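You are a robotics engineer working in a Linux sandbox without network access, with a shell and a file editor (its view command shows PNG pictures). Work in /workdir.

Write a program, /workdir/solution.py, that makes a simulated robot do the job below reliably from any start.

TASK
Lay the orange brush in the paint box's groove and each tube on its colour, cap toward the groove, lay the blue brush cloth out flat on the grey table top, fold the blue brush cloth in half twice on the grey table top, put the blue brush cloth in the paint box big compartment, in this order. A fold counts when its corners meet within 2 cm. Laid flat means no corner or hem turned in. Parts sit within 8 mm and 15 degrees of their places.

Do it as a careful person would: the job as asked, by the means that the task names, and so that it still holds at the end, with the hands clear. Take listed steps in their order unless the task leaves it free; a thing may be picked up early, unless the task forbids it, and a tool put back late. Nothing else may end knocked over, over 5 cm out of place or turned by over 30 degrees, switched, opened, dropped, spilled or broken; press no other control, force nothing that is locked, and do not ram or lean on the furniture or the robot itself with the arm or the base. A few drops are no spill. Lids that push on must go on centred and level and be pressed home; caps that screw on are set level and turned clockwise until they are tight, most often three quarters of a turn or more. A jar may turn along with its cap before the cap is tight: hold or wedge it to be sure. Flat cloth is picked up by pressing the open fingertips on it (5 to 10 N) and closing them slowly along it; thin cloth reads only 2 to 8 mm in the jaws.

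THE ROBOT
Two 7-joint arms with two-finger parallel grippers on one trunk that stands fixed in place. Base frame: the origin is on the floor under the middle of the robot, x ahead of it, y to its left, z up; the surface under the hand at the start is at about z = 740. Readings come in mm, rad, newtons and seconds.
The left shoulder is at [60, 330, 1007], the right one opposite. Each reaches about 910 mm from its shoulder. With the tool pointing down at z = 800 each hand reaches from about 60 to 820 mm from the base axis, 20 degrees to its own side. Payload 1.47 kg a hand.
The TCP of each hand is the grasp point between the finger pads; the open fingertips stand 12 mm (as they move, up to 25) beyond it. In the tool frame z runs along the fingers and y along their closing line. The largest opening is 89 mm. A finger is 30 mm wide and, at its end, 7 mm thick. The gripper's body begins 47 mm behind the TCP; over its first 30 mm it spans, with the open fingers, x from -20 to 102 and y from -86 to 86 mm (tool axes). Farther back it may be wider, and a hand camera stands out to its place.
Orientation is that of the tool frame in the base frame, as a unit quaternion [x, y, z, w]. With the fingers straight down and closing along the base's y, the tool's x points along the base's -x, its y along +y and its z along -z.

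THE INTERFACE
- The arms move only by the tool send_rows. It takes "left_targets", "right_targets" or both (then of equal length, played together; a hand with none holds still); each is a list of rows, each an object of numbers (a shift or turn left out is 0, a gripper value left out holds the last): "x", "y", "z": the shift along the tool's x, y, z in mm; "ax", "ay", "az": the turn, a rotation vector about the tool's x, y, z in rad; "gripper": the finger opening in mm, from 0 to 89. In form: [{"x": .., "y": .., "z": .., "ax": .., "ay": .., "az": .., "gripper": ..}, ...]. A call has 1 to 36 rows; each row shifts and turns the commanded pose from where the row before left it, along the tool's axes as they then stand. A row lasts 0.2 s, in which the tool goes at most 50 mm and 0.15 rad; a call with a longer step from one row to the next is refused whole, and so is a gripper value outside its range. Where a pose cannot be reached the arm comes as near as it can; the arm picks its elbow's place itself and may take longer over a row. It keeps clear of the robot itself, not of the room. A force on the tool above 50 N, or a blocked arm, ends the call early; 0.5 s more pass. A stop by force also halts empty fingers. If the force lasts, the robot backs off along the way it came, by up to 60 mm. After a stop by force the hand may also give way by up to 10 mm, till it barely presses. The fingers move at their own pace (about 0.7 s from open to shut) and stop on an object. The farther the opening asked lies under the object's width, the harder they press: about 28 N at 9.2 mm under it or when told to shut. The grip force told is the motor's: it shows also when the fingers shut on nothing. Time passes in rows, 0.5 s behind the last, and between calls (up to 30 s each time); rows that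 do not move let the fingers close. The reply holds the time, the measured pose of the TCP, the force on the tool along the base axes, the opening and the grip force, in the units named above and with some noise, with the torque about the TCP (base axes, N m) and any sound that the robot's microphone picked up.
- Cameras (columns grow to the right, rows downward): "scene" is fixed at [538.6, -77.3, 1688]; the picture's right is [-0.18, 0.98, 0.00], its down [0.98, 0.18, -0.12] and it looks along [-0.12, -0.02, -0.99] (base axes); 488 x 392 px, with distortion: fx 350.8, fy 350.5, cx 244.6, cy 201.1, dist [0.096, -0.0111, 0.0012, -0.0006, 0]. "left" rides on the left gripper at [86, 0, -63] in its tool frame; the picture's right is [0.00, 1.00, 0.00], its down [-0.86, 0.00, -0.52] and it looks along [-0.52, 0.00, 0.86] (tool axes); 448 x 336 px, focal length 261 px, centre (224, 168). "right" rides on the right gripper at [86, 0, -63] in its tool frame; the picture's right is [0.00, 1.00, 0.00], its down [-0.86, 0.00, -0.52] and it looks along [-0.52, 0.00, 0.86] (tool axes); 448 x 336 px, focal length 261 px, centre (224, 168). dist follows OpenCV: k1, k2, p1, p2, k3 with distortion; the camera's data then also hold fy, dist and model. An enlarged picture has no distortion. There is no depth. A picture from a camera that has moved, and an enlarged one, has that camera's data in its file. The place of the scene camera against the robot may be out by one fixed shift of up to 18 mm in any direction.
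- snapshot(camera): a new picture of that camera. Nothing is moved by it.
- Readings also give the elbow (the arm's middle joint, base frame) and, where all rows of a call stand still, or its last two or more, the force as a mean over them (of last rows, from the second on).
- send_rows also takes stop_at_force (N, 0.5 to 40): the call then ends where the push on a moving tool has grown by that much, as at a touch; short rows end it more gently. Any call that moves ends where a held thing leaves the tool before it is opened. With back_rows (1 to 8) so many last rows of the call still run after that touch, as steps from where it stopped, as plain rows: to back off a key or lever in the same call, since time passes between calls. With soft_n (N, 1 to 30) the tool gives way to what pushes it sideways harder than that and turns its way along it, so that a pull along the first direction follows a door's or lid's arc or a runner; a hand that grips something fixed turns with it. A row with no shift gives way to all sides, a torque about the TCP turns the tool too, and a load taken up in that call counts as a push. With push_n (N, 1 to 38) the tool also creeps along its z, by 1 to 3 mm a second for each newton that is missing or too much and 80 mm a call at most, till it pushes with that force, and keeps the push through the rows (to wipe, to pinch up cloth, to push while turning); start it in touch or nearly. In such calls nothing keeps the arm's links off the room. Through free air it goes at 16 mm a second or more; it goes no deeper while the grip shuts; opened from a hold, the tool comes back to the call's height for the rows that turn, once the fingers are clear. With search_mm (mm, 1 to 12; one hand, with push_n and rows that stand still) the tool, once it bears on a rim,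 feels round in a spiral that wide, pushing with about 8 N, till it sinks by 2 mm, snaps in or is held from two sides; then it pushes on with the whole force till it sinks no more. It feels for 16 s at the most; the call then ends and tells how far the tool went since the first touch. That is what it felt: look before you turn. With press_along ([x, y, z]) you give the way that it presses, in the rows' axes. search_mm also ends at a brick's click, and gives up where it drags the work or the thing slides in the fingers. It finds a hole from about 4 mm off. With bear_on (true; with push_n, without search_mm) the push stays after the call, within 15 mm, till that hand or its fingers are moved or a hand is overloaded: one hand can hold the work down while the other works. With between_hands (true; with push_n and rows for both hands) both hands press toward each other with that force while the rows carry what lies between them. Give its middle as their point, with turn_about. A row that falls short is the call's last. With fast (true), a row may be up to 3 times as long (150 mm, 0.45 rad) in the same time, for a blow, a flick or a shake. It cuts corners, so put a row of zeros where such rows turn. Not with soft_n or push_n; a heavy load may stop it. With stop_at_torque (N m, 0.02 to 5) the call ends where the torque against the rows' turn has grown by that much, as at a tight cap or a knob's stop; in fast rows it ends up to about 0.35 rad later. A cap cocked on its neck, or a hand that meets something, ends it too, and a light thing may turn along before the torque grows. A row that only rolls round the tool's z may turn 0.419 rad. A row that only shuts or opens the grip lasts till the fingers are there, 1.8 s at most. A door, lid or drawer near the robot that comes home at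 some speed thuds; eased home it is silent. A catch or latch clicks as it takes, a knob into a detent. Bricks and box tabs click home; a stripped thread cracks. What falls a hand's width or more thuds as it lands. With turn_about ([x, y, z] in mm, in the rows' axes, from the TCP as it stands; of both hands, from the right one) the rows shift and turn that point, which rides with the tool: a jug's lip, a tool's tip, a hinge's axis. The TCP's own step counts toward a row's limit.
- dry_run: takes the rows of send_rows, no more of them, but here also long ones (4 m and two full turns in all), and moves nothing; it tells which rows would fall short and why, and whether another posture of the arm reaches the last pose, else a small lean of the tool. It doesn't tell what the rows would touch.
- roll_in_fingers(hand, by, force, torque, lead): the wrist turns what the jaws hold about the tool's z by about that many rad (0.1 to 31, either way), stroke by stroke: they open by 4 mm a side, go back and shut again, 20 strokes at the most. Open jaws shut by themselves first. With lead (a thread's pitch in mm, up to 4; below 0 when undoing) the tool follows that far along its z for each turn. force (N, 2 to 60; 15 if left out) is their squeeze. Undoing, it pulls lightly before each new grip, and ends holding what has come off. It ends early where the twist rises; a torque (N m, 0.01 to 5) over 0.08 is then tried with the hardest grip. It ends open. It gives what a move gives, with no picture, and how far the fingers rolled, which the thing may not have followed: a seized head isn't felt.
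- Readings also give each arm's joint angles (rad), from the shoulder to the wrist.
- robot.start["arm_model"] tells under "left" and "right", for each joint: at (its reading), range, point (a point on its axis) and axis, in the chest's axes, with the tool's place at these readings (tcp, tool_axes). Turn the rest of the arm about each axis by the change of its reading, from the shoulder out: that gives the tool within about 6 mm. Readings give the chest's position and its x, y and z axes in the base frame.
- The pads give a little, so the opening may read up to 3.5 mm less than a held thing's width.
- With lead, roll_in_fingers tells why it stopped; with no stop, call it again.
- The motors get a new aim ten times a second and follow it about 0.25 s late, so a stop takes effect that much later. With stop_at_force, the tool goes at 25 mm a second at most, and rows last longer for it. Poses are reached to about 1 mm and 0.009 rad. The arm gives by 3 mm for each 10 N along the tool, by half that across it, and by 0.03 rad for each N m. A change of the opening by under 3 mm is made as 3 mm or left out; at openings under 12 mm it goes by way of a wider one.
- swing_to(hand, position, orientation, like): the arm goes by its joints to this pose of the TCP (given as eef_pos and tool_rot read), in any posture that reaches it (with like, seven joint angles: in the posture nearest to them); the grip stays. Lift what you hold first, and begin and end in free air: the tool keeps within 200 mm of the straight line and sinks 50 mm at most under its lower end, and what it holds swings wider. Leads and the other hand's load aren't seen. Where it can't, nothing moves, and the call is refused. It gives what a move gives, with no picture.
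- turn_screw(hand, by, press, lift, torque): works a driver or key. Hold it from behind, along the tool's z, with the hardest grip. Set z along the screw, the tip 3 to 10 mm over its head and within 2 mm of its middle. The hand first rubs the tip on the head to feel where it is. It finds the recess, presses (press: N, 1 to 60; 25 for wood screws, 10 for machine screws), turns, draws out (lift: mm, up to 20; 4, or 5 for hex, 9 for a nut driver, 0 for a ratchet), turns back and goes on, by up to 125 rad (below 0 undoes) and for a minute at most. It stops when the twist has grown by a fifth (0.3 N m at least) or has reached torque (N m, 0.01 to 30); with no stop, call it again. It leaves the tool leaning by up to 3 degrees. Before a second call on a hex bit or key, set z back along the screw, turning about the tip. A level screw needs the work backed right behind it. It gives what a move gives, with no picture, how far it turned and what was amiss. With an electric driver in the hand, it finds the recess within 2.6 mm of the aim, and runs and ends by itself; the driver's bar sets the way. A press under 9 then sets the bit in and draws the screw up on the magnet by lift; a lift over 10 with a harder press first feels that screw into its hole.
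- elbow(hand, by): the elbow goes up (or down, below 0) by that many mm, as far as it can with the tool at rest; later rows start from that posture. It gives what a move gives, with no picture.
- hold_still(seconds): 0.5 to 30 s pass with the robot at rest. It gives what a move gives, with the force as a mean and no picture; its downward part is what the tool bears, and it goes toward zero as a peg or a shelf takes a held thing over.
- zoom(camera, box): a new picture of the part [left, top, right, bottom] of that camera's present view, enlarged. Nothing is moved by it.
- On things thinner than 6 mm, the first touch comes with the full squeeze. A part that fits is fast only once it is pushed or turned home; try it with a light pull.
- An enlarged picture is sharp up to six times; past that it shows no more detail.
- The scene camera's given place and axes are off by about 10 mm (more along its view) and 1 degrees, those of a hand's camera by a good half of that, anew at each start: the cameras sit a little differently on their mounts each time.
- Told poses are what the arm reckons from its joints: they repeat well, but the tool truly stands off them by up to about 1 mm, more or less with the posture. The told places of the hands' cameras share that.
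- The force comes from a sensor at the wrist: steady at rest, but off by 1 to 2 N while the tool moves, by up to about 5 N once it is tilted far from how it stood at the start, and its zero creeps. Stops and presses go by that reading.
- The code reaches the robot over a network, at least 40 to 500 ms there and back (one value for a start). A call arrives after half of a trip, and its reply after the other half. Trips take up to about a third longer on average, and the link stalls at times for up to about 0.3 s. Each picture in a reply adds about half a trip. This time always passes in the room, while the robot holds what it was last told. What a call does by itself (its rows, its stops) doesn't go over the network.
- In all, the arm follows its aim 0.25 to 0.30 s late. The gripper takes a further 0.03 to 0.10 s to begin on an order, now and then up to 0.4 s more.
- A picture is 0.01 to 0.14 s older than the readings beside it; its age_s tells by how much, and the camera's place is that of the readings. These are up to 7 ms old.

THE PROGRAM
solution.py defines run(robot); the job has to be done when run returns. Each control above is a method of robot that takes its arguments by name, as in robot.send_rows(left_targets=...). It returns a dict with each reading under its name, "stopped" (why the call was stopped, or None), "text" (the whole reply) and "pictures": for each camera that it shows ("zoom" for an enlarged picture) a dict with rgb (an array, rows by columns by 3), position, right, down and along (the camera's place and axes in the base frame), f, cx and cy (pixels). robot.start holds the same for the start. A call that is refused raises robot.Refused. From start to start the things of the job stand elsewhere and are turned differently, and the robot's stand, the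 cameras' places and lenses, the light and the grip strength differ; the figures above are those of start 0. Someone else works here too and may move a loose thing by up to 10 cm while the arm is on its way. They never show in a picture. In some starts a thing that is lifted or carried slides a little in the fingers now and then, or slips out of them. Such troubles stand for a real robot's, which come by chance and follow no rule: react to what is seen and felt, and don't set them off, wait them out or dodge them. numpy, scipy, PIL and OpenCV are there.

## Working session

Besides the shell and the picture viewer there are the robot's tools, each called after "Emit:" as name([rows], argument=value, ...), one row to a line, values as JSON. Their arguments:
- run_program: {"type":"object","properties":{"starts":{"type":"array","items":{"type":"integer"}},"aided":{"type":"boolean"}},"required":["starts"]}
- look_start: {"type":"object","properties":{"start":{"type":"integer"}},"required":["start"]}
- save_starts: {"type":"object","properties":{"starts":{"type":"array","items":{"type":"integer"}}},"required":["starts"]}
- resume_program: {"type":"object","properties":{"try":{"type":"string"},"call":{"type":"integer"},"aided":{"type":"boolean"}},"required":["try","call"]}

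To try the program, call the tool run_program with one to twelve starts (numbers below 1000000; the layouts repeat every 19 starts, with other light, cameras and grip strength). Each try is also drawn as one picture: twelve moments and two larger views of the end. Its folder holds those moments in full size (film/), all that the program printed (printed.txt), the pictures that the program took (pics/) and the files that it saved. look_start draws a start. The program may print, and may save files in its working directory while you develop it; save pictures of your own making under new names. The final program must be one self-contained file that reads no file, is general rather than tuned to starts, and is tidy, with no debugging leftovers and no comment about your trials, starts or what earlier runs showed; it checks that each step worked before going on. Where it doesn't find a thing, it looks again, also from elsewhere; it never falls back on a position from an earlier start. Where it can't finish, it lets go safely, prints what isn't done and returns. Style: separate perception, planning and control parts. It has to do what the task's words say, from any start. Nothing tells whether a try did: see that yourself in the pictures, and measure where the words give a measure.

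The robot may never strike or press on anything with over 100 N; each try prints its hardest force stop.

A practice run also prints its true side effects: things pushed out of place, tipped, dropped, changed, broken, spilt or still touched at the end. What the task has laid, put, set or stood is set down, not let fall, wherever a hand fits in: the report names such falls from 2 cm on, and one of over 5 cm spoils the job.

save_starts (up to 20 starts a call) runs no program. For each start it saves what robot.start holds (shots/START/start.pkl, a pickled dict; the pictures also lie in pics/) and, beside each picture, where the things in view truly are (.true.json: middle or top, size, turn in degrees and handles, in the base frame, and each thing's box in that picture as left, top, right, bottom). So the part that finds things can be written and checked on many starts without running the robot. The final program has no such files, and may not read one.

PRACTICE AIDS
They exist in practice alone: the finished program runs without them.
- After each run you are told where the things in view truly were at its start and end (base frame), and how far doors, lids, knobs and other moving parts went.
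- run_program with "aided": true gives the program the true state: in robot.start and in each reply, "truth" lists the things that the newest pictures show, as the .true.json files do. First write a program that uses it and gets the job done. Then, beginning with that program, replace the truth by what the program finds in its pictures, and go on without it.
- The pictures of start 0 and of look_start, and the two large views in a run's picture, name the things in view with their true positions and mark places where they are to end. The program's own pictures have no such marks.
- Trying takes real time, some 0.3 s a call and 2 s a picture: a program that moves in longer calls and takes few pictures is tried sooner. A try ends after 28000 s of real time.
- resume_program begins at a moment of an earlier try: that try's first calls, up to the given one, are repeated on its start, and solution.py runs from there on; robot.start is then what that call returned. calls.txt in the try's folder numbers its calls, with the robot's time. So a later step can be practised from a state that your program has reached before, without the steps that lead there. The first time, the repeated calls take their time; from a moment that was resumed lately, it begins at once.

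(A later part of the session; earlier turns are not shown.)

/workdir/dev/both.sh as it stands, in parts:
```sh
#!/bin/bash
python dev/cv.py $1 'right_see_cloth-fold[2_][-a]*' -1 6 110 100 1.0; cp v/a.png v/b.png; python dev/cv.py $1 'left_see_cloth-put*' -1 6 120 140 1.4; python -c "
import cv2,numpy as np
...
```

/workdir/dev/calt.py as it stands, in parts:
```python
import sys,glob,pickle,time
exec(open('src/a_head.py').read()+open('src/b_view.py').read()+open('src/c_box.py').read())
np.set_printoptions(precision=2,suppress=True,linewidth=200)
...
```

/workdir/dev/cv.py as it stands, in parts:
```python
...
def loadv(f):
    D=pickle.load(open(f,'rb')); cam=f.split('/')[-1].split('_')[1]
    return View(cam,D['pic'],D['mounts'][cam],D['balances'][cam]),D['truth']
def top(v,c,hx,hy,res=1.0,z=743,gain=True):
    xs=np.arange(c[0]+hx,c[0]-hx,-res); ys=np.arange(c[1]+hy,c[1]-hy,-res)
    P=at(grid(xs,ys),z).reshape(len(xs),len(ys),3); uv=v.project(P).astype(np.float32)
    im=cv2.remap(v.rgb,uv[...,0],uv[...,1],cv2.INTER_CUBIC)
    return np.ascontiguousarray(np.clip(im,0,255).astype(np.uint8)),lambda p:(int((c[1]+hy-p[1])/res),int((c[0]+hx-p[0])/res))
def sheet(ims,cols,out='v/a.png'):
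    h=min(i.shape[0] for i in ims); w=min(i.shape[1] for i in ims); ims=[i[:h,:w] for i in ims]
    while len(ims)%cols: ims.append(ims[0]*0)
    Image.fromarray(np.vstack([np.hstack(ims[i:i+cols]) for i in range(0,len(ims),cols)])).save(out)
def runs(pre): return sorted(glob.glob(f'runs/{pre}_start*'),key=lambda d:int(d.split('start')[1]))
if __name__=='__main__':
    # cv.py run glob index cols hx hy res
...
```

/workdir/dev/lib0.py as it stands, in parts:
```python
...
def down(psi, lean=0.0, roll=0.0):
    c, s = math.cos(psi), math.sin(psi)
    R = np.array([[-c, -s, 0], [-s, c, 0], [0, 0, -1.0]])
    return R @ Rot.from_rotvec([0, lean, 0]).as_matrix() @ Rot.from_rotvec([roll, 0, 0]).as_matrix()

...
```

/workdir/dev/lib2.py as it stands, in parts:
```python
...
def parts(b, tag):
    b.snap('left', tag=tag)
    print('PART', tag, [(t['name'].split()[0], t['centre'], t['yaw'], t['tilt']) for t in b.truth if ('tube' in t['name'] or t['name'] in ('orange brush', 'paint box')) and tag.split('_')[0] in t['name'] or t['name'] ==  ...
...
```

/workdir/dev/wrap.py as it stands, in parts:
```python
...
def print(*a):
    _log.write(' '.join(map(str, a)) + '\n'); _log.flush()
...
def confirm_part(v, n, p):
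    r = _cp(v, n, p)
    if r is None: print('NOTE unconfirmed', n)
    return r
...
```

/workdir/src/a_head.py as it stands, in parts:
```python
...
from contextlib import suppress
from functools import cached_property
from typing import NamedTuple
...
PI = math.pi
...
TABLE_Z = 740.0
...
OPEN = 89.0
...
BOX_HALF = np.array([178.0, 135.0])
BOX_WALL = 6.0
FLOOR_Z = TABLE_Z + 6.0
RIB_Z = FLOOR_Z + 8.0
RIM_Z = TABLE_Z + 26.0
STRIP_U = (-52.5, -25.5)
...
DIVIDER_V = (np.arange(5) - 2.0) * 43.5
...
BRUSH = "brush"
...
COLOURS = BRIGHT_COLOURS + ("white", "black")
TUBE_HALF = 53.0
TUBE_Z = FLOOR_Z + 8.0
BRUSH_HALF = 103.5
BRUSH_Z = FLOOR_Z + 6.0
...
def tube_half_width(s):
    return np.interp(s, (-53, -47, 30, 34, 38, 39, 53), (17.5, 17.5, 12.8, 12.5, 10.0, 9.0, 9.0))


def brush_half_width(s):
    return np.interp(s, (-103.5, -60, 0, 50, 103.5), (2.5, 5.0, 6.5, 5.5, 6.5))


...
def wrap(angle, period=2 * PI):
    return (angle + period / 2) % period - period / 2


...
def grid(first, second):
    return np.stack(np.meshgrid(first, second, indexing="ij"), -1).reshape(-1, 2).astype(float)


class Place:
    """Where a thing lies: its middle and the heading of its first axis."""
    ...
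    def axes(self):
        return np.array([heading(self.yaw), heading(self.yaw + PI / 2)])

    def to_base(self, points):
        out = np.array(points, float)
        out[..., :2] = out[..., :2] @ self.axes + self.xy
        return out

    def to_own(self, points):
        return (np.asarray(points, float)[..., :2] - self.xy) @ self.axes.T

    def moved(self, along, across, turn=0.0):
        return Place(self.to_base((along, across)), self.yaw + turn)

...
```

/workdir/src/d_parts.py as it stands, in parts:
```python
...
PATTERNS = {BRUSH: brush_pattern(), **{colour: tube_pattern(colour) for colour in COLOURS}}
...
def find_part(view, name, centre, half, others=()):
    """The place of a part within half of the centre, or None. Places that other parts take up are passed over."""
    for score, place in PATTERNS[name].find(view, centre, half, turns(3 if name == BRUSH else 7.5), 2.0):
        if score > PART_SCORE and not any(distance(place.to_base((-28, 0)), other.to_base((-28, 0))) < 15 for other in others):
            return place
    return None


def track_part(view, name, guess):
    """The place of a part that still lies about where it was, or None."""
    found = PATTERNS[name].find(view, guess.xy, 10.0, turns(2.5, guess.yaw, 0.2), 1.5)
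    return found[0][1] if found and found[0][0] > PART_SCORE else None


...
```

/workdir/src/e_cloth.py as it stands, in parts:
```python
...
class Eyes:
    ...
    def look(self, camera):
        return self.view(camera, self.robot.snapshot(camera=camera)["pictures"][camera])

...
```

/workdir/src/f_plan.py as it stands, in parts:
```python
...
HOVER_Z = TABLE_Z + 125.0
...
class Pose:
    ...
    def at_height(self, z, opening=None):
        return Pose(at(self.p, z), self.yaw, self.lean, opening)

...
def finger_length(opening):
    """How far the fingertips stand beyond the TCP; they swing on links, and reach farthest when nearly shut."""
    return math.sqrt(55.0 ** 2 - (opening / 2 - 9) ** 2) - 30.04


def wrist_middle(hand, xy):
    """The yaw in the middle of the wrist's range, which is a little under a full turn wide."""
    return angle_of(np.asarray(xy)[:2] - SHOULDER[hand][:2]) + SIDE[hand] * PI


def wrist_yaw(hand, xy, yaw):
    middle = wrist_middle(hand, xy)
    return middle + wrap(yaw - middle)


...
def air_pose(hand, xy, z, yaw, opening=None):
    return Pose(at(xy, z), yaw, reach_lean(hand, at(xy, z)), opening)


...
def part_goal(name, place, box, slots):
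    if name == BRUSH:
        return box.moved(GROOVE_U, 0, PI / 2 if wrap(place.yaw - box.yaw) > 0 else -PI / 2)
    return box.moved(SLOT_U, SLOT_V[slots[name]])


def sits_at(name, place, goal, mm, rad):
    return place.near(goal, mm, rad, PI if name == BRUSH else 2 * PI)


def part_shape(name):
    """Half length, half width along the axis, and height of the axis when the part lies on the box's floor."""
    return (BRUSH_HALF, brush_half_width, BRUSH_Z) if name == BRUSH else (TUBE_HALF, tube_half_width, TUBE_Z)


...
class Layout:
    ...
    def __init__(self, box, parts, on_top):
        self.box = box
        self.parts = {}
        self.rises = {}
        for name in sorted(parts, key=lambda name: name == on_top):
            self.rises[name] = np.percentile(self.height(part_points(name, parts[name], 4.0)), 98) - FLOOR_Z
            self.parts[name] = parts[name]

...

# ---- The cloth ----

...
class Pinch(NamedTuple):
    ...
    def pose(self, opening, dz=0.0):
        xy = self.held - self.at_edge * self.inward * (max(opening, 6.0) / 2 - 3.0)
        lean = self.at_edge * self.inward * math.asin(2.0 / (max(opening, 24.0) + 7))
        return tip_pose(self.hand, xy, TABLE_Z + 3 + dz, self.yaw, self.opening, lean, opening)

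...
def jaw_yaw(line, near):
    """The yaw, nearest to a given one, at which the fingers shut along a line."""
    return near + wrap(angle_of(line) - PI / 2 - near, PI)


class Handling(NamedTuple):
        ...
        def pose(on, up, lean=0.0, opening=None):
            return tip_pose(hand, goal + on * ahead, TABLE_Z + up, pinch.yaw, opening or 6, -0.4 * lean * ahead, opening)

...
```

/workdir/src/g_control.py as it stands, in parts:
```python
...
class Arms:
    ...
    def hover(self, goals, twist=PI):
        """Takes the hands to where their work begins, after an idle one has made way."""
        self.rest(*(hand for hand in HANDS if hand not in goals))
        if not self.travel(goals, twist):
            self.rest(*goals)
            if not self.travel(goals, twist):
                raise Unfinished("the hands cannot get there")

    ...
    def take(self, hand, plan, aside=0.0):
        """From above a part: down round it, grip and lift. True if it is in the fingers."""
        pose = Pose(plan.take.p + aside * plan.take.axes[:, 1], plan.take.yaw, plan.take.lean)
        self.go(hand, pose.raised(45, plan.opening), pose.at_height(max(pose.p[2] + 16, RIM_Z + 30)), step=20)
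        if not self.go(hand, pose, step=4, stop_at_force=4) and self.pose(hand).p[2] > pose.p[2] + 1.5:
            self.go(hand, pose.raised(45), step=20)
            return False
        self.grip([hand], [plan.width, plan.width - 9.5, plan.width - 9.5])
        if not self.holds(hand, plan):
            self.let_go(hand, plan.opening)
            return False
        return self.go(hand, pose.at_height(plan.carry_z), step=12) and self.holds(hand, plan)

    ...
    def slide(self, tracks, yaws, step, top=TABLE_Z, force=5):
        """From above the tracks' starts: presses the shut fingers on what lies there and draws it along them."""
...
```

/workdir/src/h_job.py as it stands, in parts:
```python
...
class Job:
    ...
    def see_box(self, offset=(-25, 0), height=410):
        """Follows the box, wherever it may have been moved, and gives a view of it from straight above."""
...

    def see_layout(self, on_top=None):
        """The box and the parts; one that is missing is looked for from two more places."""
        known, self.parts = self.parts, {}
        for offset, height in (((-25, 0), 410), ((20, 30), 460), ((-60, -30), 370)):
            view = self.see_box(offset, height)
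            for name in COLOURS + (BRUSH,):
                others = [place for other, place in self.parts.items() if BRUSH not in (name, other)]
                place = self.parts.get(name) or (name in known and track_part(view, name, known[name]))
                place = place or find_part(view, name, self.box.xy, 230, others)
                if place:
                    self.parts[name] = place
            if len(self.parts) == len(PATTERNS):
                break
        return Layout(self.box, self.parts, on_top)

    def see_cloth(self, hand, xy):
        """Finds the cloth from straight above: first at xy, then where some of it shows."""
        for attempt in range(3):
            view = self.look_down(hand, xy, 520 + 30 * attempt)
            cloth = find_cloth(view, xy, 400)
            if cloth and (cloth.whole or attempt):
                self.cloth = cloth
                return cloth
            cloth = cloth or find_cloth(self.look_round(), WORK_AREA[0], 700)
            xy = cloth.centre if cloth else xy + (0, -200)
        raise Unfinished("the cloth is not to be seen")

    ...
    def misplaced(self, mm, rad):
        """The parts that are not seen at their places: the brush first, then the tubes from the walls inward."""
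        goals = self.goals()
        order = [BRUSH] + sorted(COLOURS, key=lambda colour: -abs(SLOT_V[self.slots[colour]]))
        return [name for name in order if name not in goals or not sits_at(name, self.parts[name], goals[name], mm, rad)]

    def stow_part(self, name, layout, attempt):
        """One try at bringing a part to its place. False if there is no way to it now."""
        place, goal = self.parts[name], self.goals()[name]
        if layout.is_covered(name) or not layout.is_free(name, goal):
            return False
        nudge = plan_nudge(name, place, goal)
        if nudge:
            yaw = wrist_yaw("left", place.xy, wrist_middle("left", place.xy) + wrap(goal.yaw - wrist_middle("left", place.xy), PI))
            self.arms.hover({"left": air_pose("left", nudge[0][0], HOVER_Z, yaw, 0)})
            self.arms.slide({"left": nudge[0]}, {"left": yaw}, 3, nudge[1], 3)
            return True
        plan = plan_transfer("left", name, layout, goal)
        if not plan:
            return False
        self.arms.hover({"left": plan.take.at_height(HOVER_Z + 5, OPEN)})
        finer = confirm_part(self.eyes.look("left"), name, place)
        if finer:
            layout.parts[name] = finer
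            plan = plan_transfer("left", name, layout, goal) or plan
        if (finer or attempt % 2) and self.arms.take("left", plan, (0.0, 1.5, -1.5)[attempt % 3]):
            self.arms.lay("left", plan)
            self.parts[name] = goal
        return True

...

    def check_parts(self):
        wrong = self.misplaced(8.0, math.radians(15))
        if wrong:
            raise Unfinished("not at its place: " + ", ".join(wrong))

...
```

View /workdir/v/a.png

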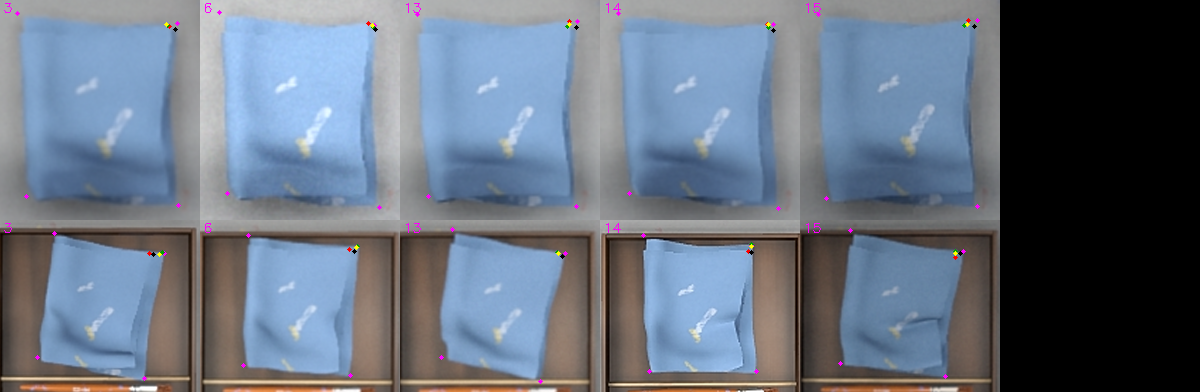

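```bash
cd /workdir && awk '/blue:\[496,14\].*black:\[326/{f=1} f' runs/040_start0/log.txt | grep -v PIC | sed -E 's/ j=.*//; s/LAYOUT.*(blue:[^ ]*).*(yellow:[^ ]*).*/LAYOUT \1 \2/; s/stopped in row/r/; s/\(left hand\): //' | grep -vE 'look_down|hover' | cut -c1-130 | head -110
```

```text
LAYOUT blue:[496,14],91 yellow:[444,14],91
[80] t=184.7 move/go/take l [495.6, 30.5, 795.6] F=[-0.1, 0.4, 0.2] o=39.2
[81] t=186.5 move/go/take l [495.3, 30.5, 776.4] F=[0.5, 0.5, 0.1] o=39.2
[82] t=188.3 grip/take/stow_part l [495.3, 30.6, 776.5] F=[0.5, 0.4, 0.0] o=30.0
[83] t=189.7 move/go/take l [494.9, 30.3, 808.5] F=[-0.2, 0.5, -0.7] o=30.0
[84] t=192.1 move/go/lay l [402.4, 24.1, 809.0] F=[0.0, 0.3, 0.3] o=19.2
   STOP r 7 the held thing left the tool; the commanded pose is now the measured one
[85] t=193.7 grip/let_go/lay l [402.3, 24.2, 809.1] F=[0.1, 0.5, -0.1] o=32.0
[86] t=195.1 move/go/let_go l [402.1, 24.1, 854.1] F=[0.3, 0.4, -0.6] o=32.0
LAYOUT blue:[417,6],86 yellow:[446,15],89
[95] t=217.2 move/go/take l [417.3, -1.8, 804.3] F=[0.4, 0.4, 0.1] o=42.4
[96] t=218.8 move/go/take l [417.2, -1.7, 788.7] F=[0.4, 0.7, -0.1] o=42.4
[97] t=221.1 grip/take/stow_part l [417.3, -1.6, 788.6] F=[0.4, 0.6, -0.1] o=26.0
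[98] t=222.4 move/go/take l [417.0, -1.8, 812.2] F=[0.4, 0.3, -0.2] o=20.4
   STOP r 2 the held thing left the tool; the commanded pose is now the measured one
LAYOUT blue:[426,10],86 yellow:[456,16],87
[103] t=236.3 move/go/take l [422.7, 3.7, 804.6] F=[0.1, 0.4, 0.1] o=42.4
[104] t=237.8 move/go/take l [423.2, 3.3, 789.2] F=[0.1, 0.2, -0.1] o=42.4
[105] t=239.4 grip/take/stow_part l [423.1, 3.2, 789.3] F=[-0.1, 0.2, -0.1] o=20.4
[106] t=240.8 grip/let_go/take l [423.1, 3.2, 789.3] F=[0.2, 0.2, -0.1] o=42.4
[107] t=242.2 move/go/let_go l [423.1, 3.5, 833.9] F=[0.1, 0.8, 0.0] o=42.4
LAYOUT blue:[427,10],87 yellow:[457,17],89
[112] t=253.8 move/go/take l [426.1, 2.7, 804.8] F=[0.3, 0.7, -0.7] o=42.0
[113] t=255.3 move/go/take l [425.7, 2.0, 789.2] F=[0.4, 0.7, -0.2] o=42.0
[114] t=257.0 grip/take/stow_part l [425.7, 2.1, 789.3] F=[0.3, 0.7, -0.3] o=20.8
[115] t=258.4 grip/let_go/take l [425.7, 2.1, 789.3] F=[0.3, 0.8, -0.3] o=42.0
[116] t=259.8 move/go/let_go l [425.2, 1.9, 834.2] F=[0.1, 0.2, -0.2] o=42.0
LAYOUT blue:[430,9],94 yellow:[462,17],97
[121] t=271.9 move/go/take l [547.1, 29.9, 795.5] F=[-0.1, 0.2, -0.4] o=39.2
[122] t=273.6 move/go/take l [547.1, 30.4, 776.7] F=[0.2, 0.3, 0.2] o=39.2
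[123] t=275.5 grip/take/stow_part l [547.1, 30.3, 776.8] F=[0.1, 0.2, 0.1] o=29.6
[124] t=276.9 move/go/take l [547.1, 31.0, 808.6] F=[-0.1, 0.4, -1.0] o=29.6
[125] t=280.1 move/go/lay l [339.0, 101.9, 808.8] F=[0.2, 0.3, -1.0] o=29.6
[126] t=282.0 move/go/lay l [339.5, 101.9, 779.6] F=[0.1, 0.3, -0.8] o=29.6
[127] t=283.5 grip/let_go/lay l [339.4, 102.1, 779.7] F=[0.1, 0.3, -0.2] o=33.6
[128] t=284.8 move/go/let_go l [339.2, 101.0, 824.6] F=[0.3, 0.2, -0.5] o=33.6
LAYOUT blue:[430,8],95 yellow:[463,16],97
[133] t=294.5 move/go/take l [461.0, 66.2, 800.3] F=[-0.1, 0.5, -0.4] o=31.2
[134] t=296.1 move/go/take l [460.6, 66.1, 784.7] F=[0.0, 0.2, -0.2] o=31.2
[135] t=298.1 grip/take/stow_part l [460.6, 66.1, 785.0] F=[-0.3, 0.3, -0.2] o=16.4
[136] t=299.4 grip/let_go/take l [460.6, 66.1, 785.0] F=[0.1, 0.3, -0.3] o=31.6
[137] t=300.9 move/go/let_go l [459.9, 66.3, 830.1] F=[0.0, 0.5, -0.1] o=31.6
LAYOUT blue:[430,9],94 yellow:[465,14],97
[142] t=312.9 move/go/take l [465.9, 65.0, 801.3] F=[0.2, 0.3, -0.3] o=36.0
[143] t=314.5 move/go/take l [465.8, 65.2, 785.8] F=[-0.2, 0.5, 0.0] o=36.0
[144] t=316.6 grip/take/stow_part l [466.7, 65.2, 786.2] F=[0.2, 0.7, 0.6] o=16.0
[145] t=318.0 grip/let_go/take l [465.8, 65.1, 786.3] F=[0.1, 0.6, 0.1] o=36.0
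[146] t=319.4 move/go/let_go l [465.8, 65.0, 831.6] F=[0.1, 0.6, -0.5] o=36.0
LAYOUT blue:[430,9],94 yellow:[473,13],95
[151] t=331.9 move/go/take l [430.8, 24.5, 796.1] F=[0.0, 0.6, 0.0] o=32.4
[152] t=333.8 move/go/take l [430.3, 24.6, 780.9] F=[-0.1, 0.5, 0.3] o=32.4
   STOP r 4 the force on the tool changed by as much as was asked; the commanded pose now lies on the row's line, as far a
[153] t=335.4 grip/take/stow_part l [430.3, 24.6, 781.4] F=[0.2, 0.7, 0.8] o=27.2
[154] t=336.9 move/go/take l [430.5, 24.3, 811.9] F=[0.1, 0.3, -0.3] o=17.6
   STOP r 3 the held thing left the tool; the commanded pose is now the measured one
LAYOUT blue:[432,9],93 yellow:[473,13],95
[159] t=349.1 move/go/take l [427.0, 24.7, 799.1] F=[-0.1, 0.3, -0.4] o=38.8
[160] t=350.6 move/go/take l [426.5, 24.7, 784.0] F=[0.0, 0.3, -0.3] o=38.8
[161] t=353.0 grip/take/stow_part l [427.4, 24.9, 784.7] F=[2.5, 1.2, 2.2] o=24.0
[162] t=354.5 move/go/take l [426.6, 24.9, 816.6] F=[0.4, 0.2, -0.9] o=24.0
[163] t=357.6 move/go/lay l [339.7, 19.9, 816.3] F=[0.3, 0.8, -0.2] o=17.2
   STOP r 12 the held thing left the tool; the commanded pose is now the measured one
[164] t=359.0 grip/let_go/lay l [339.6, 19.7, 816.2] F=[0.2, 1.0, -0.3] o=31.2
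[165] t=360.4 move/go/let_go l [339.3, 19.6, 861.6] F=[-0.1, 0.1, -0.4] o=31.2
LAYOUT blue:[336,16],13 yellow:[472,13],96
[170] t=370.2 move/go/take l [467.8, 28.6, 795.5] F=[0.1, 0.4, -0.3] o=38.8
[171] t=371.9 move/go/take l [468.5, 28.9, 777.3] F=[0.0, 0.3, 0.2] o=38.8
[172] t=373.8 grip/take/stow_part l [468.4, 29.1, 776.8] F=[0.1, 0.4, 0.2] o=30.0
[173] t=375.5 move/go/take l [468.3, 28.7, 808.2] F=[0.4, 0.6, -0.2] o=17.6
   STOP r 3 the held thing left the tool; the commanded pose is now the measured one
LAYOUT blue:[336,17],13 yellow:[470,13],95
[178] t=387.6 move/go/take l [467.9, 29.0, 796.1] F=[-0.2, 0.3, -0.5] o=39.6
[179] t=389.5 move/go/take l [468.5, 28.1, 777.0] F=[0.0, 0.3, -0.1] o=39.6
[180] t=391.2 grip/take/stow_part l [468.5, 28.2, 777.1] F=[-0.1, 0.2, 0.0] o=29.6
[181] t=392.6 move/go/take l [467.2, 28.8, 808.8] F=[-0.1, 0.7, -0.3] o=29.6
[182] t=396.0 move/go/lay l [337.6, 145.3, 809.2] F=[0.1, 0.5, -0.6] o=29.2
[183] t=397.9 move/go/lay l [338.0, 145.4, 782.9] F=[0.1, 0.7, -0.7] o=29.2
[184] t=399.3 grip/let_go/lay l [337.6, 145.2, 782.8] F=[0.3, 0.7, -0.1] o=33.2
[185] t=400.7 move/go/let_go l [338.0, 145.8, 828.9] F=[0.2, 0.5, 0.0] o=33.2
LAYOUT blue:[336,16],13 yellow:[321,145],0
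[191] t=413.4 move/go/take l [442.6, 129.8, 795.7] F=[0.4, 1.0, -0.1] o=38.8
[192] t=415.2 move/go/take l [442.7, 129.6, 777.1] F=[-0.2, 0.6, -0.1] o=38.8
[193] t=417.0 grip/take/stow_part l [442.5, 129.6, 776.9] F=[-0.2, 0.7, -0.3] o=30.0
[194] t=418.4 move/go/take l [442.2, 130.8, 808.7] F=[0.1, 0.9, -1.2] o=30.0
[195] t=421.7 move/go/lay l [339.1, 63.2, 808.5] F=[0.4, 0.7, -0.7] o=30.0
[196] t=423.8 move/go/lay l [339.1, 62.6, 783.3] F=[0.0, 0.3, -0.8] o=30.0
[197] t=425.2 grip/let_go/lay l [339.1, 63.0, 783.4] F=[0.0, 0.5, -0.2] o=34.8
[198] t=426.6 move/go/let_go l [339.2, 62.9, 829.0] F=[0.0, 0.4, 0.0] o=34.8
LAYOUT blue:[336,16],13 yellow:[321,145],1
CRASH Traceback (most recent call last):
  File "solution.py", line 1572, in run
    try: globals().get('experiment', _run)(spy)
         ~~~~~~~~~~~~~~~~~~~~~~~~~~~~~~~~~^^^^^
  File "solution.py", line 1614, in experiment
    job = Job(robot); job.survey(); job.uncover(); job.stow_parts(); job.lay_flat(); job.fold_once()
                                                   ~~~~~~~~~~~~~~^^
  File "solution.py", line 1422, in stow_parts
    self.check_parts()
    ~~~~~~~~~~~~~~~~^^
  File "solution.py", line 1427, in check_parts
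    raise Unfinished("not at its place: " + ", ".join(wrong))
<run_path>.Unfinished: not at its place: blue

END t 428.8
```

```bash
cd /workdir && cat > /tmp/a.py <<'EOF'
exec(open('dev/cv.py').read().split("if __name__")[0])
fs=sorted(glob.glob('runs/040_start0/p*see_box*.pkl'))
ims=[]
for f in fs[4:]:
    v,T=loadv(f); im,px=top(v,(390,20),130,90,0.7,z=756); cv2.putText(im,f.split('/')[-1][:4],(3,12),0,0.45,(255,0,255)); ims.append(im)
sheet([ims[i] for i in (0,1,4,5,6,8,9,10,11,12)],5)
print(len(ims))
EOF
python /tmp/a.py
```

```text
15
```

View /workdir/v/a.png

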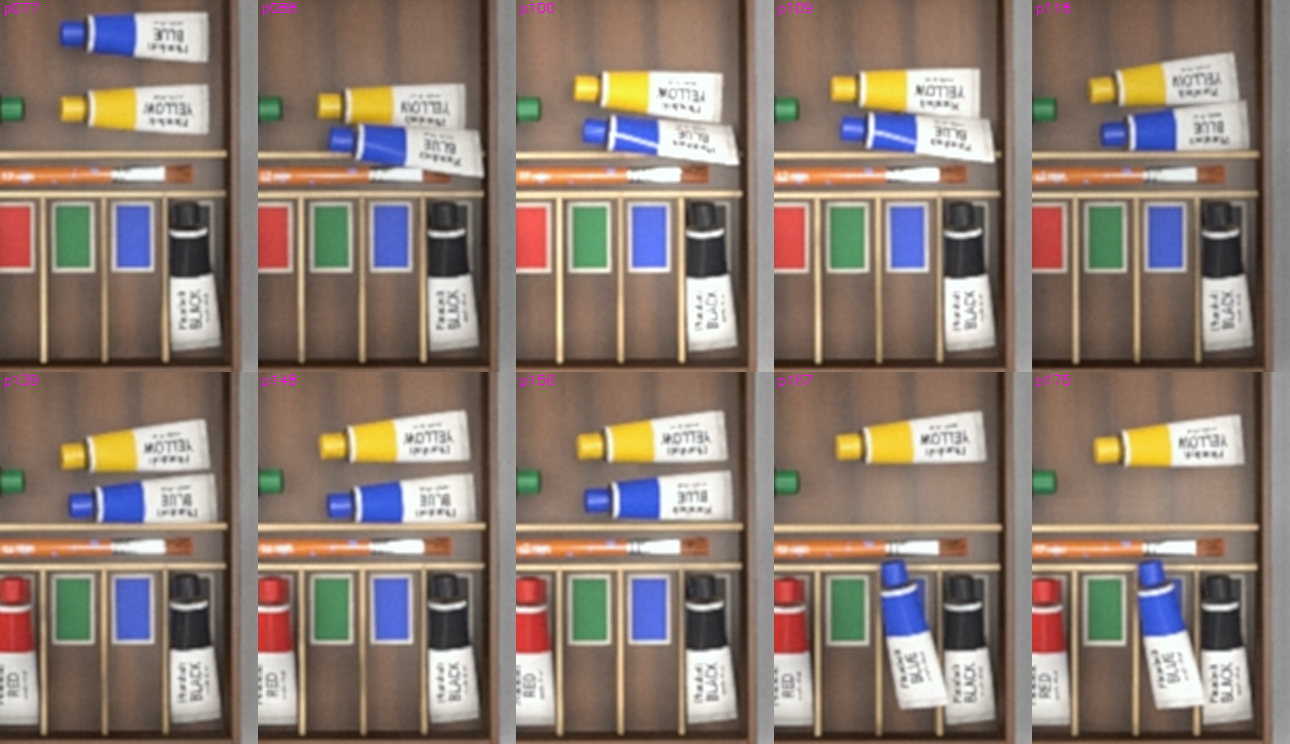

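```bash
cd /workdir && cp -r src old_src_040 && python - <<'EOF'
s=open('src/f_plan.py').read()
a=s.index('def part_shape(name):'); b=s.index('# ---- The cloth ----')
new='''def half_length(name):
    return BRUSH_HALF if name == BRUSH else TUBE_HALF


def part_section(name, along):
    """The height of the axis, the half width and the half height along a part that lies on the box's floor."""
    if name == BRUSH:
        return BRUSH_Z, brush_half_width(along), brush_half_width(along)
    return TUBE_Z + 0.13 * along, tube_half_width(along), np.interp(along, (-47, 0, 34, 40), (1, 8, 12.5, 9))


def part_points(name, place):
    """Points under the middle of a part."""
    along = np.arange(4 - half_length(name), half_length(name) - 4, 2.0)
    return place.to_base(np.vstack([np.c_[along, share * part_section(name, along)[1]] for share in np.linspace(-0.7, 0.7, 5)]))


def part_faces(name, place, points):
    """For points of the plane: where along a part they lie, and the heights of its under and upper side (NaN beside it)."""
    along, across = place.to_own(points).T
    axis, width, height = part_section(name, along)
    depth = np.where((abs(along) < half_length(name)) & (abs(across) < width), height, np.nan)
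    depth *= np.sqrt(np.maximum(1 - (across / width) ** 2, 0))
    return along, np.maximum(axis - depth, FLOOR_Z), axis + depth


def box_height(box, points):
    """The height of the box's top surface, or of the table, at points of the plane."""
    u, v = box.to_own(points).T
    out = np.maximum(abs(u) - BOX_HALF[0], abs(v) - BOX_HALF[1])
    rib = (abs(u[:, None] - STRIP_U).min(1) < 1.5) | ((u < STRIP_U[0]) & (abs(v[:, None] - DIVIDER_V).min(1) < 1.5))
    return np.select([out > 0, out > -BOX_WALL, rib], [TABLE_Z, RIM_Z, RIB_Z], FLOOR_Z)


class Layout:
    """The box and the parts in and round it, as a height map. Of two parts that overlap, the later one is on top."""

    def __init__(self, box, parts):
        self.box = box
        self.parts = {}
        self.rises = {}
        for name, place in parts.items():
            self.rises[name] = self._resting_rise(name, place)
            self.parts[name] = place

    def _resting_rise(self, name, place):
        """How far above the box's floor a part comes to rest on what is under it, as a function of the place along it."""
        points = part_points(name, place)
        along, under, _ = part_faces(name, place, points)
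        slopes = np.linspace(-0.4, 0.4, 81)
        middles = (self.height(points) - under - slopes[:, None] * along).max(1)
        best = np.argmin(middles + 5 * abs(slopes))
        return np.poly1d([slopes[best], middles[best]])

    def top(self, name, points):
        along, _, upper = part_faces(name, self.parts[name], points)
        return np.nan_to_num(upper + self.rises[name](along), nan=TABLE_Z)

    def height(self, points, without=None):
        return np.max([box_height(self.box, points)] + [self.top(name, points) for name in self.parts if name != without], 0)

    def is_free(self, name, place):
        """Whether no other part takes up that place."""
        points = part_points(name, place)
        return np.mean(self.height(points, name) > box_height(self.box, points)) < 0.03

    def is_covered(self, name):
        points = part_points(name, self.parts[name])
        return any(np.mean(self.top(other, points) > self.top(name, points) + 5) > 0.03 for other in self.parts)

    def lowest_tips(self, name, grip, opening, margin):
        """How low the fingertips can go and shut at a grip. A finger is 7 mm thick at its end, more from 8 mm up."""
        lowest = []
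        for thickness, above in ((7.0, 0.0), (12.0, 8.0)):
            across = np.linspace(0.3 * opening, opening / 2 + thickness + margin, 12)
            points = grip.to_base(grid(np.linspace(-15 - margin, 15 + margin, 17), np.r_[across, -across]))
            lowest.append(self.height(points, name).max() + 1.5 - above)
        return max(lowest)


class Hold(NamedTuple):
    """Where the fingers' middle stands along a part and where they touch it, how far below its axis their tips go,
    by how much they may stay higher than that, and how ill it holds."""
    along: float
    touch: float
    depth: float
    slack: float
    cost: float


BRUSH_HOLDS = [Hold(along, math.copysign(max(abs(along) - 15, 0), along), 2.5, 2.0, 0.15 * abs(along))
               for along in (0, 15, -15, 30, -30, 50, -50)]
TUBE_HOLDS = [Hold(along, along - 15, 2.0, 1.5, 0.15 * abs(along - 16)) for along in (16, 8, 24, 0)] + [Hold(55, 46, 5.0, 3.5, 5.0)]


class Transfer(NamedTuple):
    """How a part is taken and laid down. The fingers may stop on something up to slack above the pose of taking."""
    take: Pose
    slack: float
    opening: float
    width: float
    carry_z: float
    lay: Pose


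def plan_transfer(hand, name, layout, goal, crowding=0.0):
    """The best way to bring a part to its goal, or None where the fingers have no room. With some crowding (mm) they
    may come down on the flanks of other things, and wedge them aside."""
    place, rise = layout.parts[name], layout.rises[name]
    holds, plays = (BRUSH_HOLDS, (7, 5)) if name == BRUSH else (TUBE_HOLDS, (12, 8, 5))
    options = []
    for hold in holds:
        axis, half_width, _ = part_section(name, hold.touch)
        width, deep = 2 * float(half_width), axis + rise(hold.touch) - hold.depth
        lay_cost, spot, lay_tips = min(lay_options(name, layout, goal, hold.along, width), key=lambda option: option[0])
        for play, shift in grid(plays, (0.0, -0.25, 0.25, -0.45, 0.45)):
            grip = place.moved(hold.along, shift * play)
            lack = max(layout.lowest_tips(name, grip, width + play, 1.5) - deep, 0.0)
            yaws = wrist_yaws(hand, grip, spot)
            if yaws and lack <= hold.slack + crowding:
                tips, length = deep + min(lack, hold.slack), finger_length(width)
                take = air_pose(hand, grip.xy, tips + length, yaws[0])
                lay = air_pose(hand, spot.xy, max(lay_tips, tips - rise(hold.touch) + 1.0) + length, yaws[1])
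                lift = max(32.0 - rise([-half_length(name), half_length(name)]).min(), 12.0)
                options.append((hold.cost + 0.5 * (plays[0] - play) + 3 * abs(shift) + lack + lay_cost,
                                Transfer(take, 1.5 + crowding, width + play, width, take.p[2] + lift, lay)))
    return min(options, key=lambda option: option[0], default=(0, None))[1]


def wrist_yaws(hand, grip, spot):
    """The yaws for taking and laying a part, both within the wrist's range, or None."""
    for flip in (PI, 0.0):
        yaws = [wrist_yaw(hand, place.xy, place.yaw + flip) for place in (grip, spot)]
        if all(abs(yaw - wrist_middle(hand, place.xy)) < PI - 0.2 for yaw, place in zip(yaws, (grip, spot))):
            return yaws
    return None


def lay_options(name, layout, goal, along, width):
    """(cost, place of the grip, fingertip height): beside a wall a tube is turned a little to make room for a finger."""
    for aside in (0.0,) if name == BRUSH else (0.0, 5.0, -5.0):
        spot = goal.moved(along, aside, aside / (TUBE_HALF + along) if aside else 0.0)
        tips = max(RIB_Z + 1.5, layout.lowest_tips(name, spot, width + 4, 0.3))
        yield 0.4 * abs(aside) + tips - RIB_Z, spot, tips


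def plan_nudge(name, place, goal):
    """For a part that lies in its own groove or slot but not far enough along: (fingertip track, its height), or None."""
    along, across = goal.to_own(place.xy)
    if abs(across) > 7 or abs(along) < 3 or abs(wrap(place.yaw - goal.yaw, PI if name == BRUSH else 2 * PI)) > 0.15:
        return None
    axis, _, height = part_section(name, 16.0)
    return [place.to_base((16, 0)), place.to_base((16, 0)) - along * goal.axes[0]], axis + height


'''
s=s[:a]+new+s[b:]
open('src/f_plan.py','w').write(s)

s=open('src/g_control.py').read()
s=s.replace("self.pose(hand).p[2] > pose.p[2] + 1.5:","self.pose(hand).p[2] > pose.p[2] + plan.slack:")
open('src/g_control.py','w').write(s)

s=open('src/h_job.py').read()
a=s.index('    def see_layout('); b=s.index('    def see_cloth(')
s=s[:a]+'''    def see_layout(self):
        """The box and the parts; one that is missing is looked for from two more places."""
        known, self.parts = self.parts, {}
        for offset, height in (((-25, 0), 410), ((20, 30), 460), ((-60, -30), 370)):
            view = self.see_box(offset, height)
            for name in COLOURS + (BRUSH,):
                others = [place for other, place in self.parts.items() if BRUSH not in (name, other)]
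                place = self.parts.get(name) or (name in known and track_part(view, name, known[name]))
                place = place or find_part(view, name, self.box.xy, 230, others)
                if place:
                    self.parts[name] = place
            if len(self.parts) == len(PATTERNS):
                break
        return Layout(self.box, dict(sorted(self.parts.items(), key=lambda part: self.lifted_at[part[0]])))

'''+s[b:]
s=s.replace("        self.parts = {}\n        self.cloth","        self.parts = {}\n        self.lifted_at = Counter()\n        self.cloth")
a=s.index('    def stow_part('); b=s.index('    def check_parts(')
s=s[:a]+'''    def transfer(self, name, layout, attempt, crowding=0.0):
        """One try at carrying a part to its place. False if the fingers have no room at it."""
        goal = self.goals()[name]
        plan = plan_transfer("left", name, layout, goal, crowding)
        if not plan:
            return False
        self.arms.hover({"left": plan.take.at_height(HOVER_Z + 5, OPEN)})
        finer = confirm_part(self.eyes.look("left"), name, self.parts[name])
        if finer:
            layout.parts[name] = finer
            plan = plan_transfer("left", name, layout, goal, crowding) or plan
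        if (finer or attempt % 2) and self.arms.take("left", plan, (0.0, 1.5, -1.5)[attempt % 3]):
            self.arms.lay("left", plan)
            self.parts[name] = goal
            self.lifted_at[name] = self.arms.reading["time_s"]
        return True

    def nudge(self, name, layout, attempt):
        """One try at drawing a part along its groove or slot. False if it does not lie there."""
        goal = self.goals()[name]
        plan = plan_nudge(name, layout.parts[name], goal)
        if not plan:
            return False
        track, top = plan
        yaw = jaw_yaw(goal.axes[0], wrist_middle("left", goal.xy))
        self.arms.hover({"left": air_pose("left", track[0], HOVER_Z, yaw, 0)})
        self.arms.slide({"left": track}, {"left": yaw}, 3, top, 3 + attempt / 2)
        return True

    def stow_parts(self):
        """Looks, and does the safest thing that helps, till all parts are at their places."""
        attempts = Counter()
        while True:
            layout, goals = self.see_layout(), self.goals()
            todo = [name for name in self.misplaced(5.5, 0.17) if name in goals and attempts[name] < 10
                    and layout.is_free(name, goals[name]) and not layout.is_covered(name)]
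            todo.sort(key=lambda name: attempts[name] // 3)
            ways = (self.transfer, self.nudge, partial(self.transfer, crowding=8.0))
            tried = next((name for way in ways for name in todo if way(name, layout, attempts[name])), None)
            if not tried:
                break
            attempts[tried] += 1
        self.check_parts()

'''+s[b:]
open('src/h_job.py','w').write(s)
s=open('src/a_head.py').read()
s=s.replace("import cached_property","import cached_property, partial")
open('src/a_head.py','w').write(s)
EOF
cat > /tmp/a.py <<'EOF'
exec(open('dev/cv.py').read().split("if __name__")[0]); exec(open('src/f_plan.py').read())
import re,time
np.set_printoptions(precision=1,suppress=True)
slots=dict(zip(['black','blue','green','red','yellow','white'],range(6)))
for d in ('040_start0','039_start6'):
  for i,l in enumerate([l for l in open(f'runs/{d}/log.txt') if l.startswith('LAYOUT')][:17 if d[1]=='4' else 8]):
    m=re.match(r'LAYOUT \[\s*([\d.]+)\s+([\d.]+)\s*\] (\S+)',l); bx,by,ba=map(float,m.groups()); box=Place((bx,by),math.radians(ba))
    if d[1]=='3': box=Place((437.4,181.3),0)
    P={n:Place((float(x),float(y)),math.radians(float(t))) for n,x,y,t in re.findall(r'(\w+):\[(-?\d+),(-?\d+)\],(-?\d+)',l)}
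    P=dict(sorted(P.items(),key=lambda p:p[0]=='blue')); t0=time.time(); L=Layout(box,P); o=[]
    for n in ('blue','yellow','brush','black'):
        if n not in P: continue
        g=part_goal(n,P[n],box,slots)
        if sits_at(n,P[n],g,5.5,.17): continue
        p=plan_transfer('left',n,L,g); q=p or plan_transfer('left',n,L,g,8)
        o.append(f"{n} r{L.rises[n](0):.0f},{L.rises[n](50):.0f} {'cov ' if L.is_covered(n) else ''}{'' if L.is_free(n,g) else 'taken '}"+(f"{'' if p else 'CROWD '}a{P[n].to_own(q.take.p)[0]:.0f} tips{q.take.p[2]-finger_length(q.width):.0f} o{q.opening:.0f} lay{q.lay.p[2]-finger_length(q.width):.0f}" if q else 'none'))
    print(i,' | '.join(o),round(time.time()-t0,1))
EOF
python /tmp/a.py
```

```text
0 blue r0,0 a16 tips752 o41 lay756 | yellow r0,0 a16 tips752 o41 lay756 | brush r0,0 a30 tips750 o17 lay756 | black r0,0 a16 tips752 o41 lay760 0.3
1 blue r0,0 a16 tips752 o41 lay756 | yellow r0,0 a16 tips752 o41 lay756 | brush r0,0 a30 tips750 o19 lay756 | black r0,0 a16 tips752 o41 lay760 0.3
2 blue r0,0 a16 tips752 o41 lay756 | yellow r0,0 a16 tips752 o41 lay756 | black r0,0 a16 tips752 o41 lay760 0.2
3 blue r0,0 a16 tips752 o41 lay756 | yellow r0,0 a16 tips752 o41 lay756 | black r0,0 a16 tips752 o41 lay760 0.2
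4 blue r0,0 a16 tips752 o41 lay756 | yellow r0,0 a16 tips752 o41 lay756 0.1
5 blue r7,7 CROWD a0 tips759 o43 lay757 | yellow r0,0 none 0.3
6 blue r4,-1 CROWD a55 tips758 o23 lay759 | yellow r0,0 CROWD a55 tips758 o30 lay759 0.3
7 blue r3,-2 none | yellow r0,0 CROWD a55 tips758 o30 lay759 0.3
8 blue r0,0 CROWD a55 tips758 o30 lay759 | yellow r0,0 CROWD a55 tips758 o30 lay759 0.3
9 blue r0,0 CROWD a55 tips758 o30 lay759 | yellow r0,0 a55 tips756 o30 lay758 0.2
10 blue r0,0 a55 tips756 o23 lay759 | yellow r0,0 a55 tips755 o30 lay758 0.1
11 blue r0,0 a55 tips756 o30 lay759 | yellow r0,0 a16 tips752 o41 lay758 0.1
12 blue r0,0 a55 tips756 o30 lay759 | yellow r0,0 a55 tips755 o30 lay757 0.1
13 blue r5,2 a16 tips757 o41 lay756 | yellow r0,0 a16 tips752 o41 lay759 0.1
14 blue r5,2 a16 tips757 o41 lay756 | yellow r0,0 a0 tips750 o43 lay757 0.1
15 blue r5,2 a16 tips757 o41 lay756 0.1
16 blue r5,2 a24 tips757 o33 lay756 0.1
0 blue r0,0 a16 tips752 o41 lay756 | yellow r0,0 a16 tips752 o41 lay756 | brush r0,0 a50 tips750 o19 lay756 | black r0,0 a16 tips752 o41 lay760 0.3
1 blue r0,0 a16 tips752 o41 lay756 | yellow r0,0 a16 tips752 o41 lay756 | black r0,0 a16 tips752 o41 lay760 0.2
2 blue r0,0 a16 tips752 o41 lay756 | yellow r0,0 a16 tips752 o41 lay756 | black r0,0 a16 tips752 o41 lay760 0.2
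3 blue r0,0 a16 tips752 o41 lay756 | yellow r0,0 a16 tips752 o41 lay756 0.1
4 blue r14,5 a16 tips766 o41 lay756 | yellow r0,0 a0 tips750 o43 lay756 0.1
5 blue r14,5 a16 tips766 o41 lay756 | yellow r0,0 none 0.2
6 blue r5,10 a16 tips757 o41 lay756 | yellow r0,0 a16 tips752 o41 lay756 0.1
7 blue r5,10 a24 tips759 o40 lay756 | yellow r0,0 a16 tips752 o41 lay756 0.1
```

```bash
cd /workdir && for d in runs/036_start* runs/039_start* runs/040_start*; do awk -v d=${d:5} '/^LAYOUT/{n++; if(n==1){match($0,/brush:[^ ]*/); b=substr($0,RSTART,RLENGTH); box=$2}} n>=1&&n<=3&&/take/&&!done{s=s" "$6 $7 $8" "$12} /STOP/&&n>=1&&!done{s=s" STOP"} /go\/lay/&&!done{done=1} END{if(n)print d,box,b,s}' $d/log.txt | sed -E 's/F=\[[^]]*\]//g' | cut -c1-200; done | awk '{print $1,$2,$3,$4,$5,$6,$7,$8,$9,$10,$11,$12}' | head -40
```

```text
036_start0 [436.6 brush:[589,82],-92 52.6,794.3]F=[0.5, j=[-0.1       
036_start1 [438.1 brush:[591,184],-90 231.7,796.6]F=[-0.2, j=[       
036_start10 [437.5 brush:[590,180],-91 165.0,796.9]F=[0.0, j=[       
036_start12 [437.1 brush:[589,183],-91 169.4,795.3]F=[-0.5, j=[       
036_start17 [437.8 brush:[590,180],-92 165.6,796.1]F=[0.1, j=[       
036_start18 [437.2 brush:[590,133],-91 181.0,795.4]F=[0.0, j=[0.1       
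036_start2 [437. brush:[589,182],-91 152.8,795.6]F=[-0.2, j=[       
036_start3 [436.5 brush:[589,232],-91 218.0,795.5]F=[-0.2, j=[       
036_start4 [437.3 brush:[589,183],-91 167.7,795.9]F=[-0.3, j=[       
036_start5 [437.4 brush:[589,184],-91 169.9,795.4]F=[0.2, j=[       
036_start8 [437.5 brush:[590,231],-92 216.5,795.0]F=[0.0, j=[0.2       
036_start9 [437.7 brush:[590,180],-93 151.9,796.0]F=[0.2, j=[       
039_start0 [436.9 brush:[590,82],-91 67.3,796.0]F=[0.2, j=[-0.1       
039_start11 [437.5 brush:[590,183],-91 231.8,795.1]F=[0.1, j=[       
039_start14 [437.7 brush:[589,183],-90 183.7,796.3]F=[0.0, j=[       
039_start16 [436.5 brush:[588,233],-90 216.5,796.1]F=[-0.1, j=[       
039_start18 [437.1 brush:[589,134],-91 103.7,796.1]F=[0.2, j=[0.       
039_start3 [436.5 brush:[589,232],-91 202.9,795.6]F=[-0.6, j=[       
039_start4 [437. brush:[589,182],-92 151.6,795.4]F=[0.0, j=[       
039_start5 [437.7 brush:[590,184],-91 154.3,794.9]F=[-0.1, j=[0.3       
039_start6 [437.5 brush:[590,182],-91 167.2,796.5]F=[0.1, j=[       
039_start7 [436.5 brush:[588,182],-92 166.5,796.1]F=[0.6, j=[0.1       
040_start0 [436.7 brush:[589,83],-91 69.4,795.8]F=[0.1, j=[-0.1       
040_start13 [437.1 brush:[589,182],-91 166.4,795.1]F=[0.0, j=[0.1       
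040_start14 [438. brush:[590,181],-91 166.3,796.0]F=[0.0, j=[       
040_start15 [438.2 brush:[591,181],-92 166.6,796.2]F=[-0.7, j=[       
040_start3 [436.8 brush:[589,232],-91 201.8,795.6]F=[-0.1, j=[       
040_start6 [437.3 brush:[591,182],-91 232.6,796.2]F=[0.0, j=[       
```

```bash
cd /workdir && cat > /tmp/b.py <<'EOF'
import glob,re
for d in sorted(glob.glob('runs/036_start*')+glob.glob('runs/039_start*')+glob.glob('runs/040_start*')):
    t=open(d+'/log.txt').read()
    if 'LAYOUT' not in t: continue
    t=t[t.index('LAYOUT'):]; t=t[:t.index('go/lay')]
    o=[]
    for l in t.split('\n'):
        m=re.search(r'(go/take|grip/take)\S* l \[(\S+), (\S+), (\S+)\] F=\[(\S+), (\S+), (\S+)\] o=(\S+)',l)
        if m and float(m[4])<790: o.append(f'{m[2]},{m[3]},{m[4]} o{m[8]}')
        if 'STOP' in l: o.append('STOP')
    print(d[5:],*o,sep=' | ')
EOF
python /tmp/b.py
```

```text
036_start0 | 584.7,52.0,772.7 o18.4 | 584.6,52.0,772.9 o11.6
036_start1 | 548.4,232.2,777.6 o39.0 | 548.2,232.1,777.4 o29.4
036_start10 | 586.2,164.8,783.5 o19.6 | STOP | 549.0,230.1,776.7 o39.6 | 549.0,230.0,776.7 o30.0
036_start12 | 585.5,169.2,773.3 o19.5 | 586.6,169.4,773.8 o12.2
036_start17 | 585.1,165.7,774.6 o19.2 | 585.0,165.9,774.4 o12.0
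036_start18 | 547.8,180.9,776.9 o39.2 | 547.7,180.9,777.0 o29.9
036_start2 | 585.9,152.6,773.7 o18.5 | 585.9,152.6,774.0 o11.5
036_start3 | 586.7,217.5,774.6 o17.5 | 586.6,217.7,773.7 o12.2
036_start4 | 585.4,168.1,774.4 o19.6 | 585.3,168.1,774.4 o12.0
036_start5 | 587.4,169.7,783.2 o19.6 | STOP | 547.0,232.1,776.6 o39.2 | 546.9,232.2,776.5 o30.1 | STOP | 542.8,234.7,776.5 o39.2 | 543.5,234.5,776.8 o30.1
036_start8 | 588.4,216.2,783.6 o17.6 | STOP | 583.4,216.5,773.8 o17.2 | 584.1,216.3,773.9 o12.1
036_start9 | 585.6,151.6,774.5 o18.4 | 585.4,151.6,774.4 o11.6
039_start0 | 586.9,67.5,782.6 o19.6 | STOP | 583.2,67.6,773.7 o19.6 | 583.1,67.7,773.9 o12.0
039_start11 | 549.0,231.6,777.1 o39.6 | 548.9,231.8,777.1 o29.9
039_start14 | 586.0,183.8,774.4 o17.7 | 586.1,183.7,774.6 o11.9
039_start16 | 584.3,216.8,774.2 o19.6 | 584.5,216.8,774.4 o12.0
039_start18 | 585.6,104.3,774.2 o19.1 | 585.6,104.4,774.3 o11.7
039_start3 | 585.1,202.1,774.1 o18.6 | 585.1,202.2,773.8 o11.8
039_start4 | 583.8,151.6,774.3 o16.8 | 583.8,152.3,774.1 o11.6
039_start5 | 586.9,154.4,774.3 o18.4 | 586.9,154.4,774.3 o11.5
039_start6 | 585.7,167.1,774.8 o19.8 | 585.5,167.2,774.4 o12.2
039_start7 | 584.7,166.1,774.2 o19.5 | 584.7,166.2,774.4 o12.0
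040_start0 | 588.5,69.7,782.5 o17.6 | STOP | 583.5,68.2,774.1 o19.6 | 583.5,68.3,774.1 o12.0
040_start13 | 586.2,166.4,773.7 o17.6 | 586.3,166.4,773.9 o12.0
040_start14 | 586.3,166.6,774.5 o19.7 | 586.4,166.7,774.6 o11.9
040_start15 | 586.8,166.4,783.1 o19.6 | STOP | 586.0,165.7,774.7 o17.2 | 585.6,165.8,774.4 o12.0
040_start3 | 585.9,201.8,774.4 o18.6 | 585.9,201.8,774.6 o11.8
040_start6 | 548.4,232.0,777.3 o39.1 | 548.3,232.1,777.1 o30.0
```

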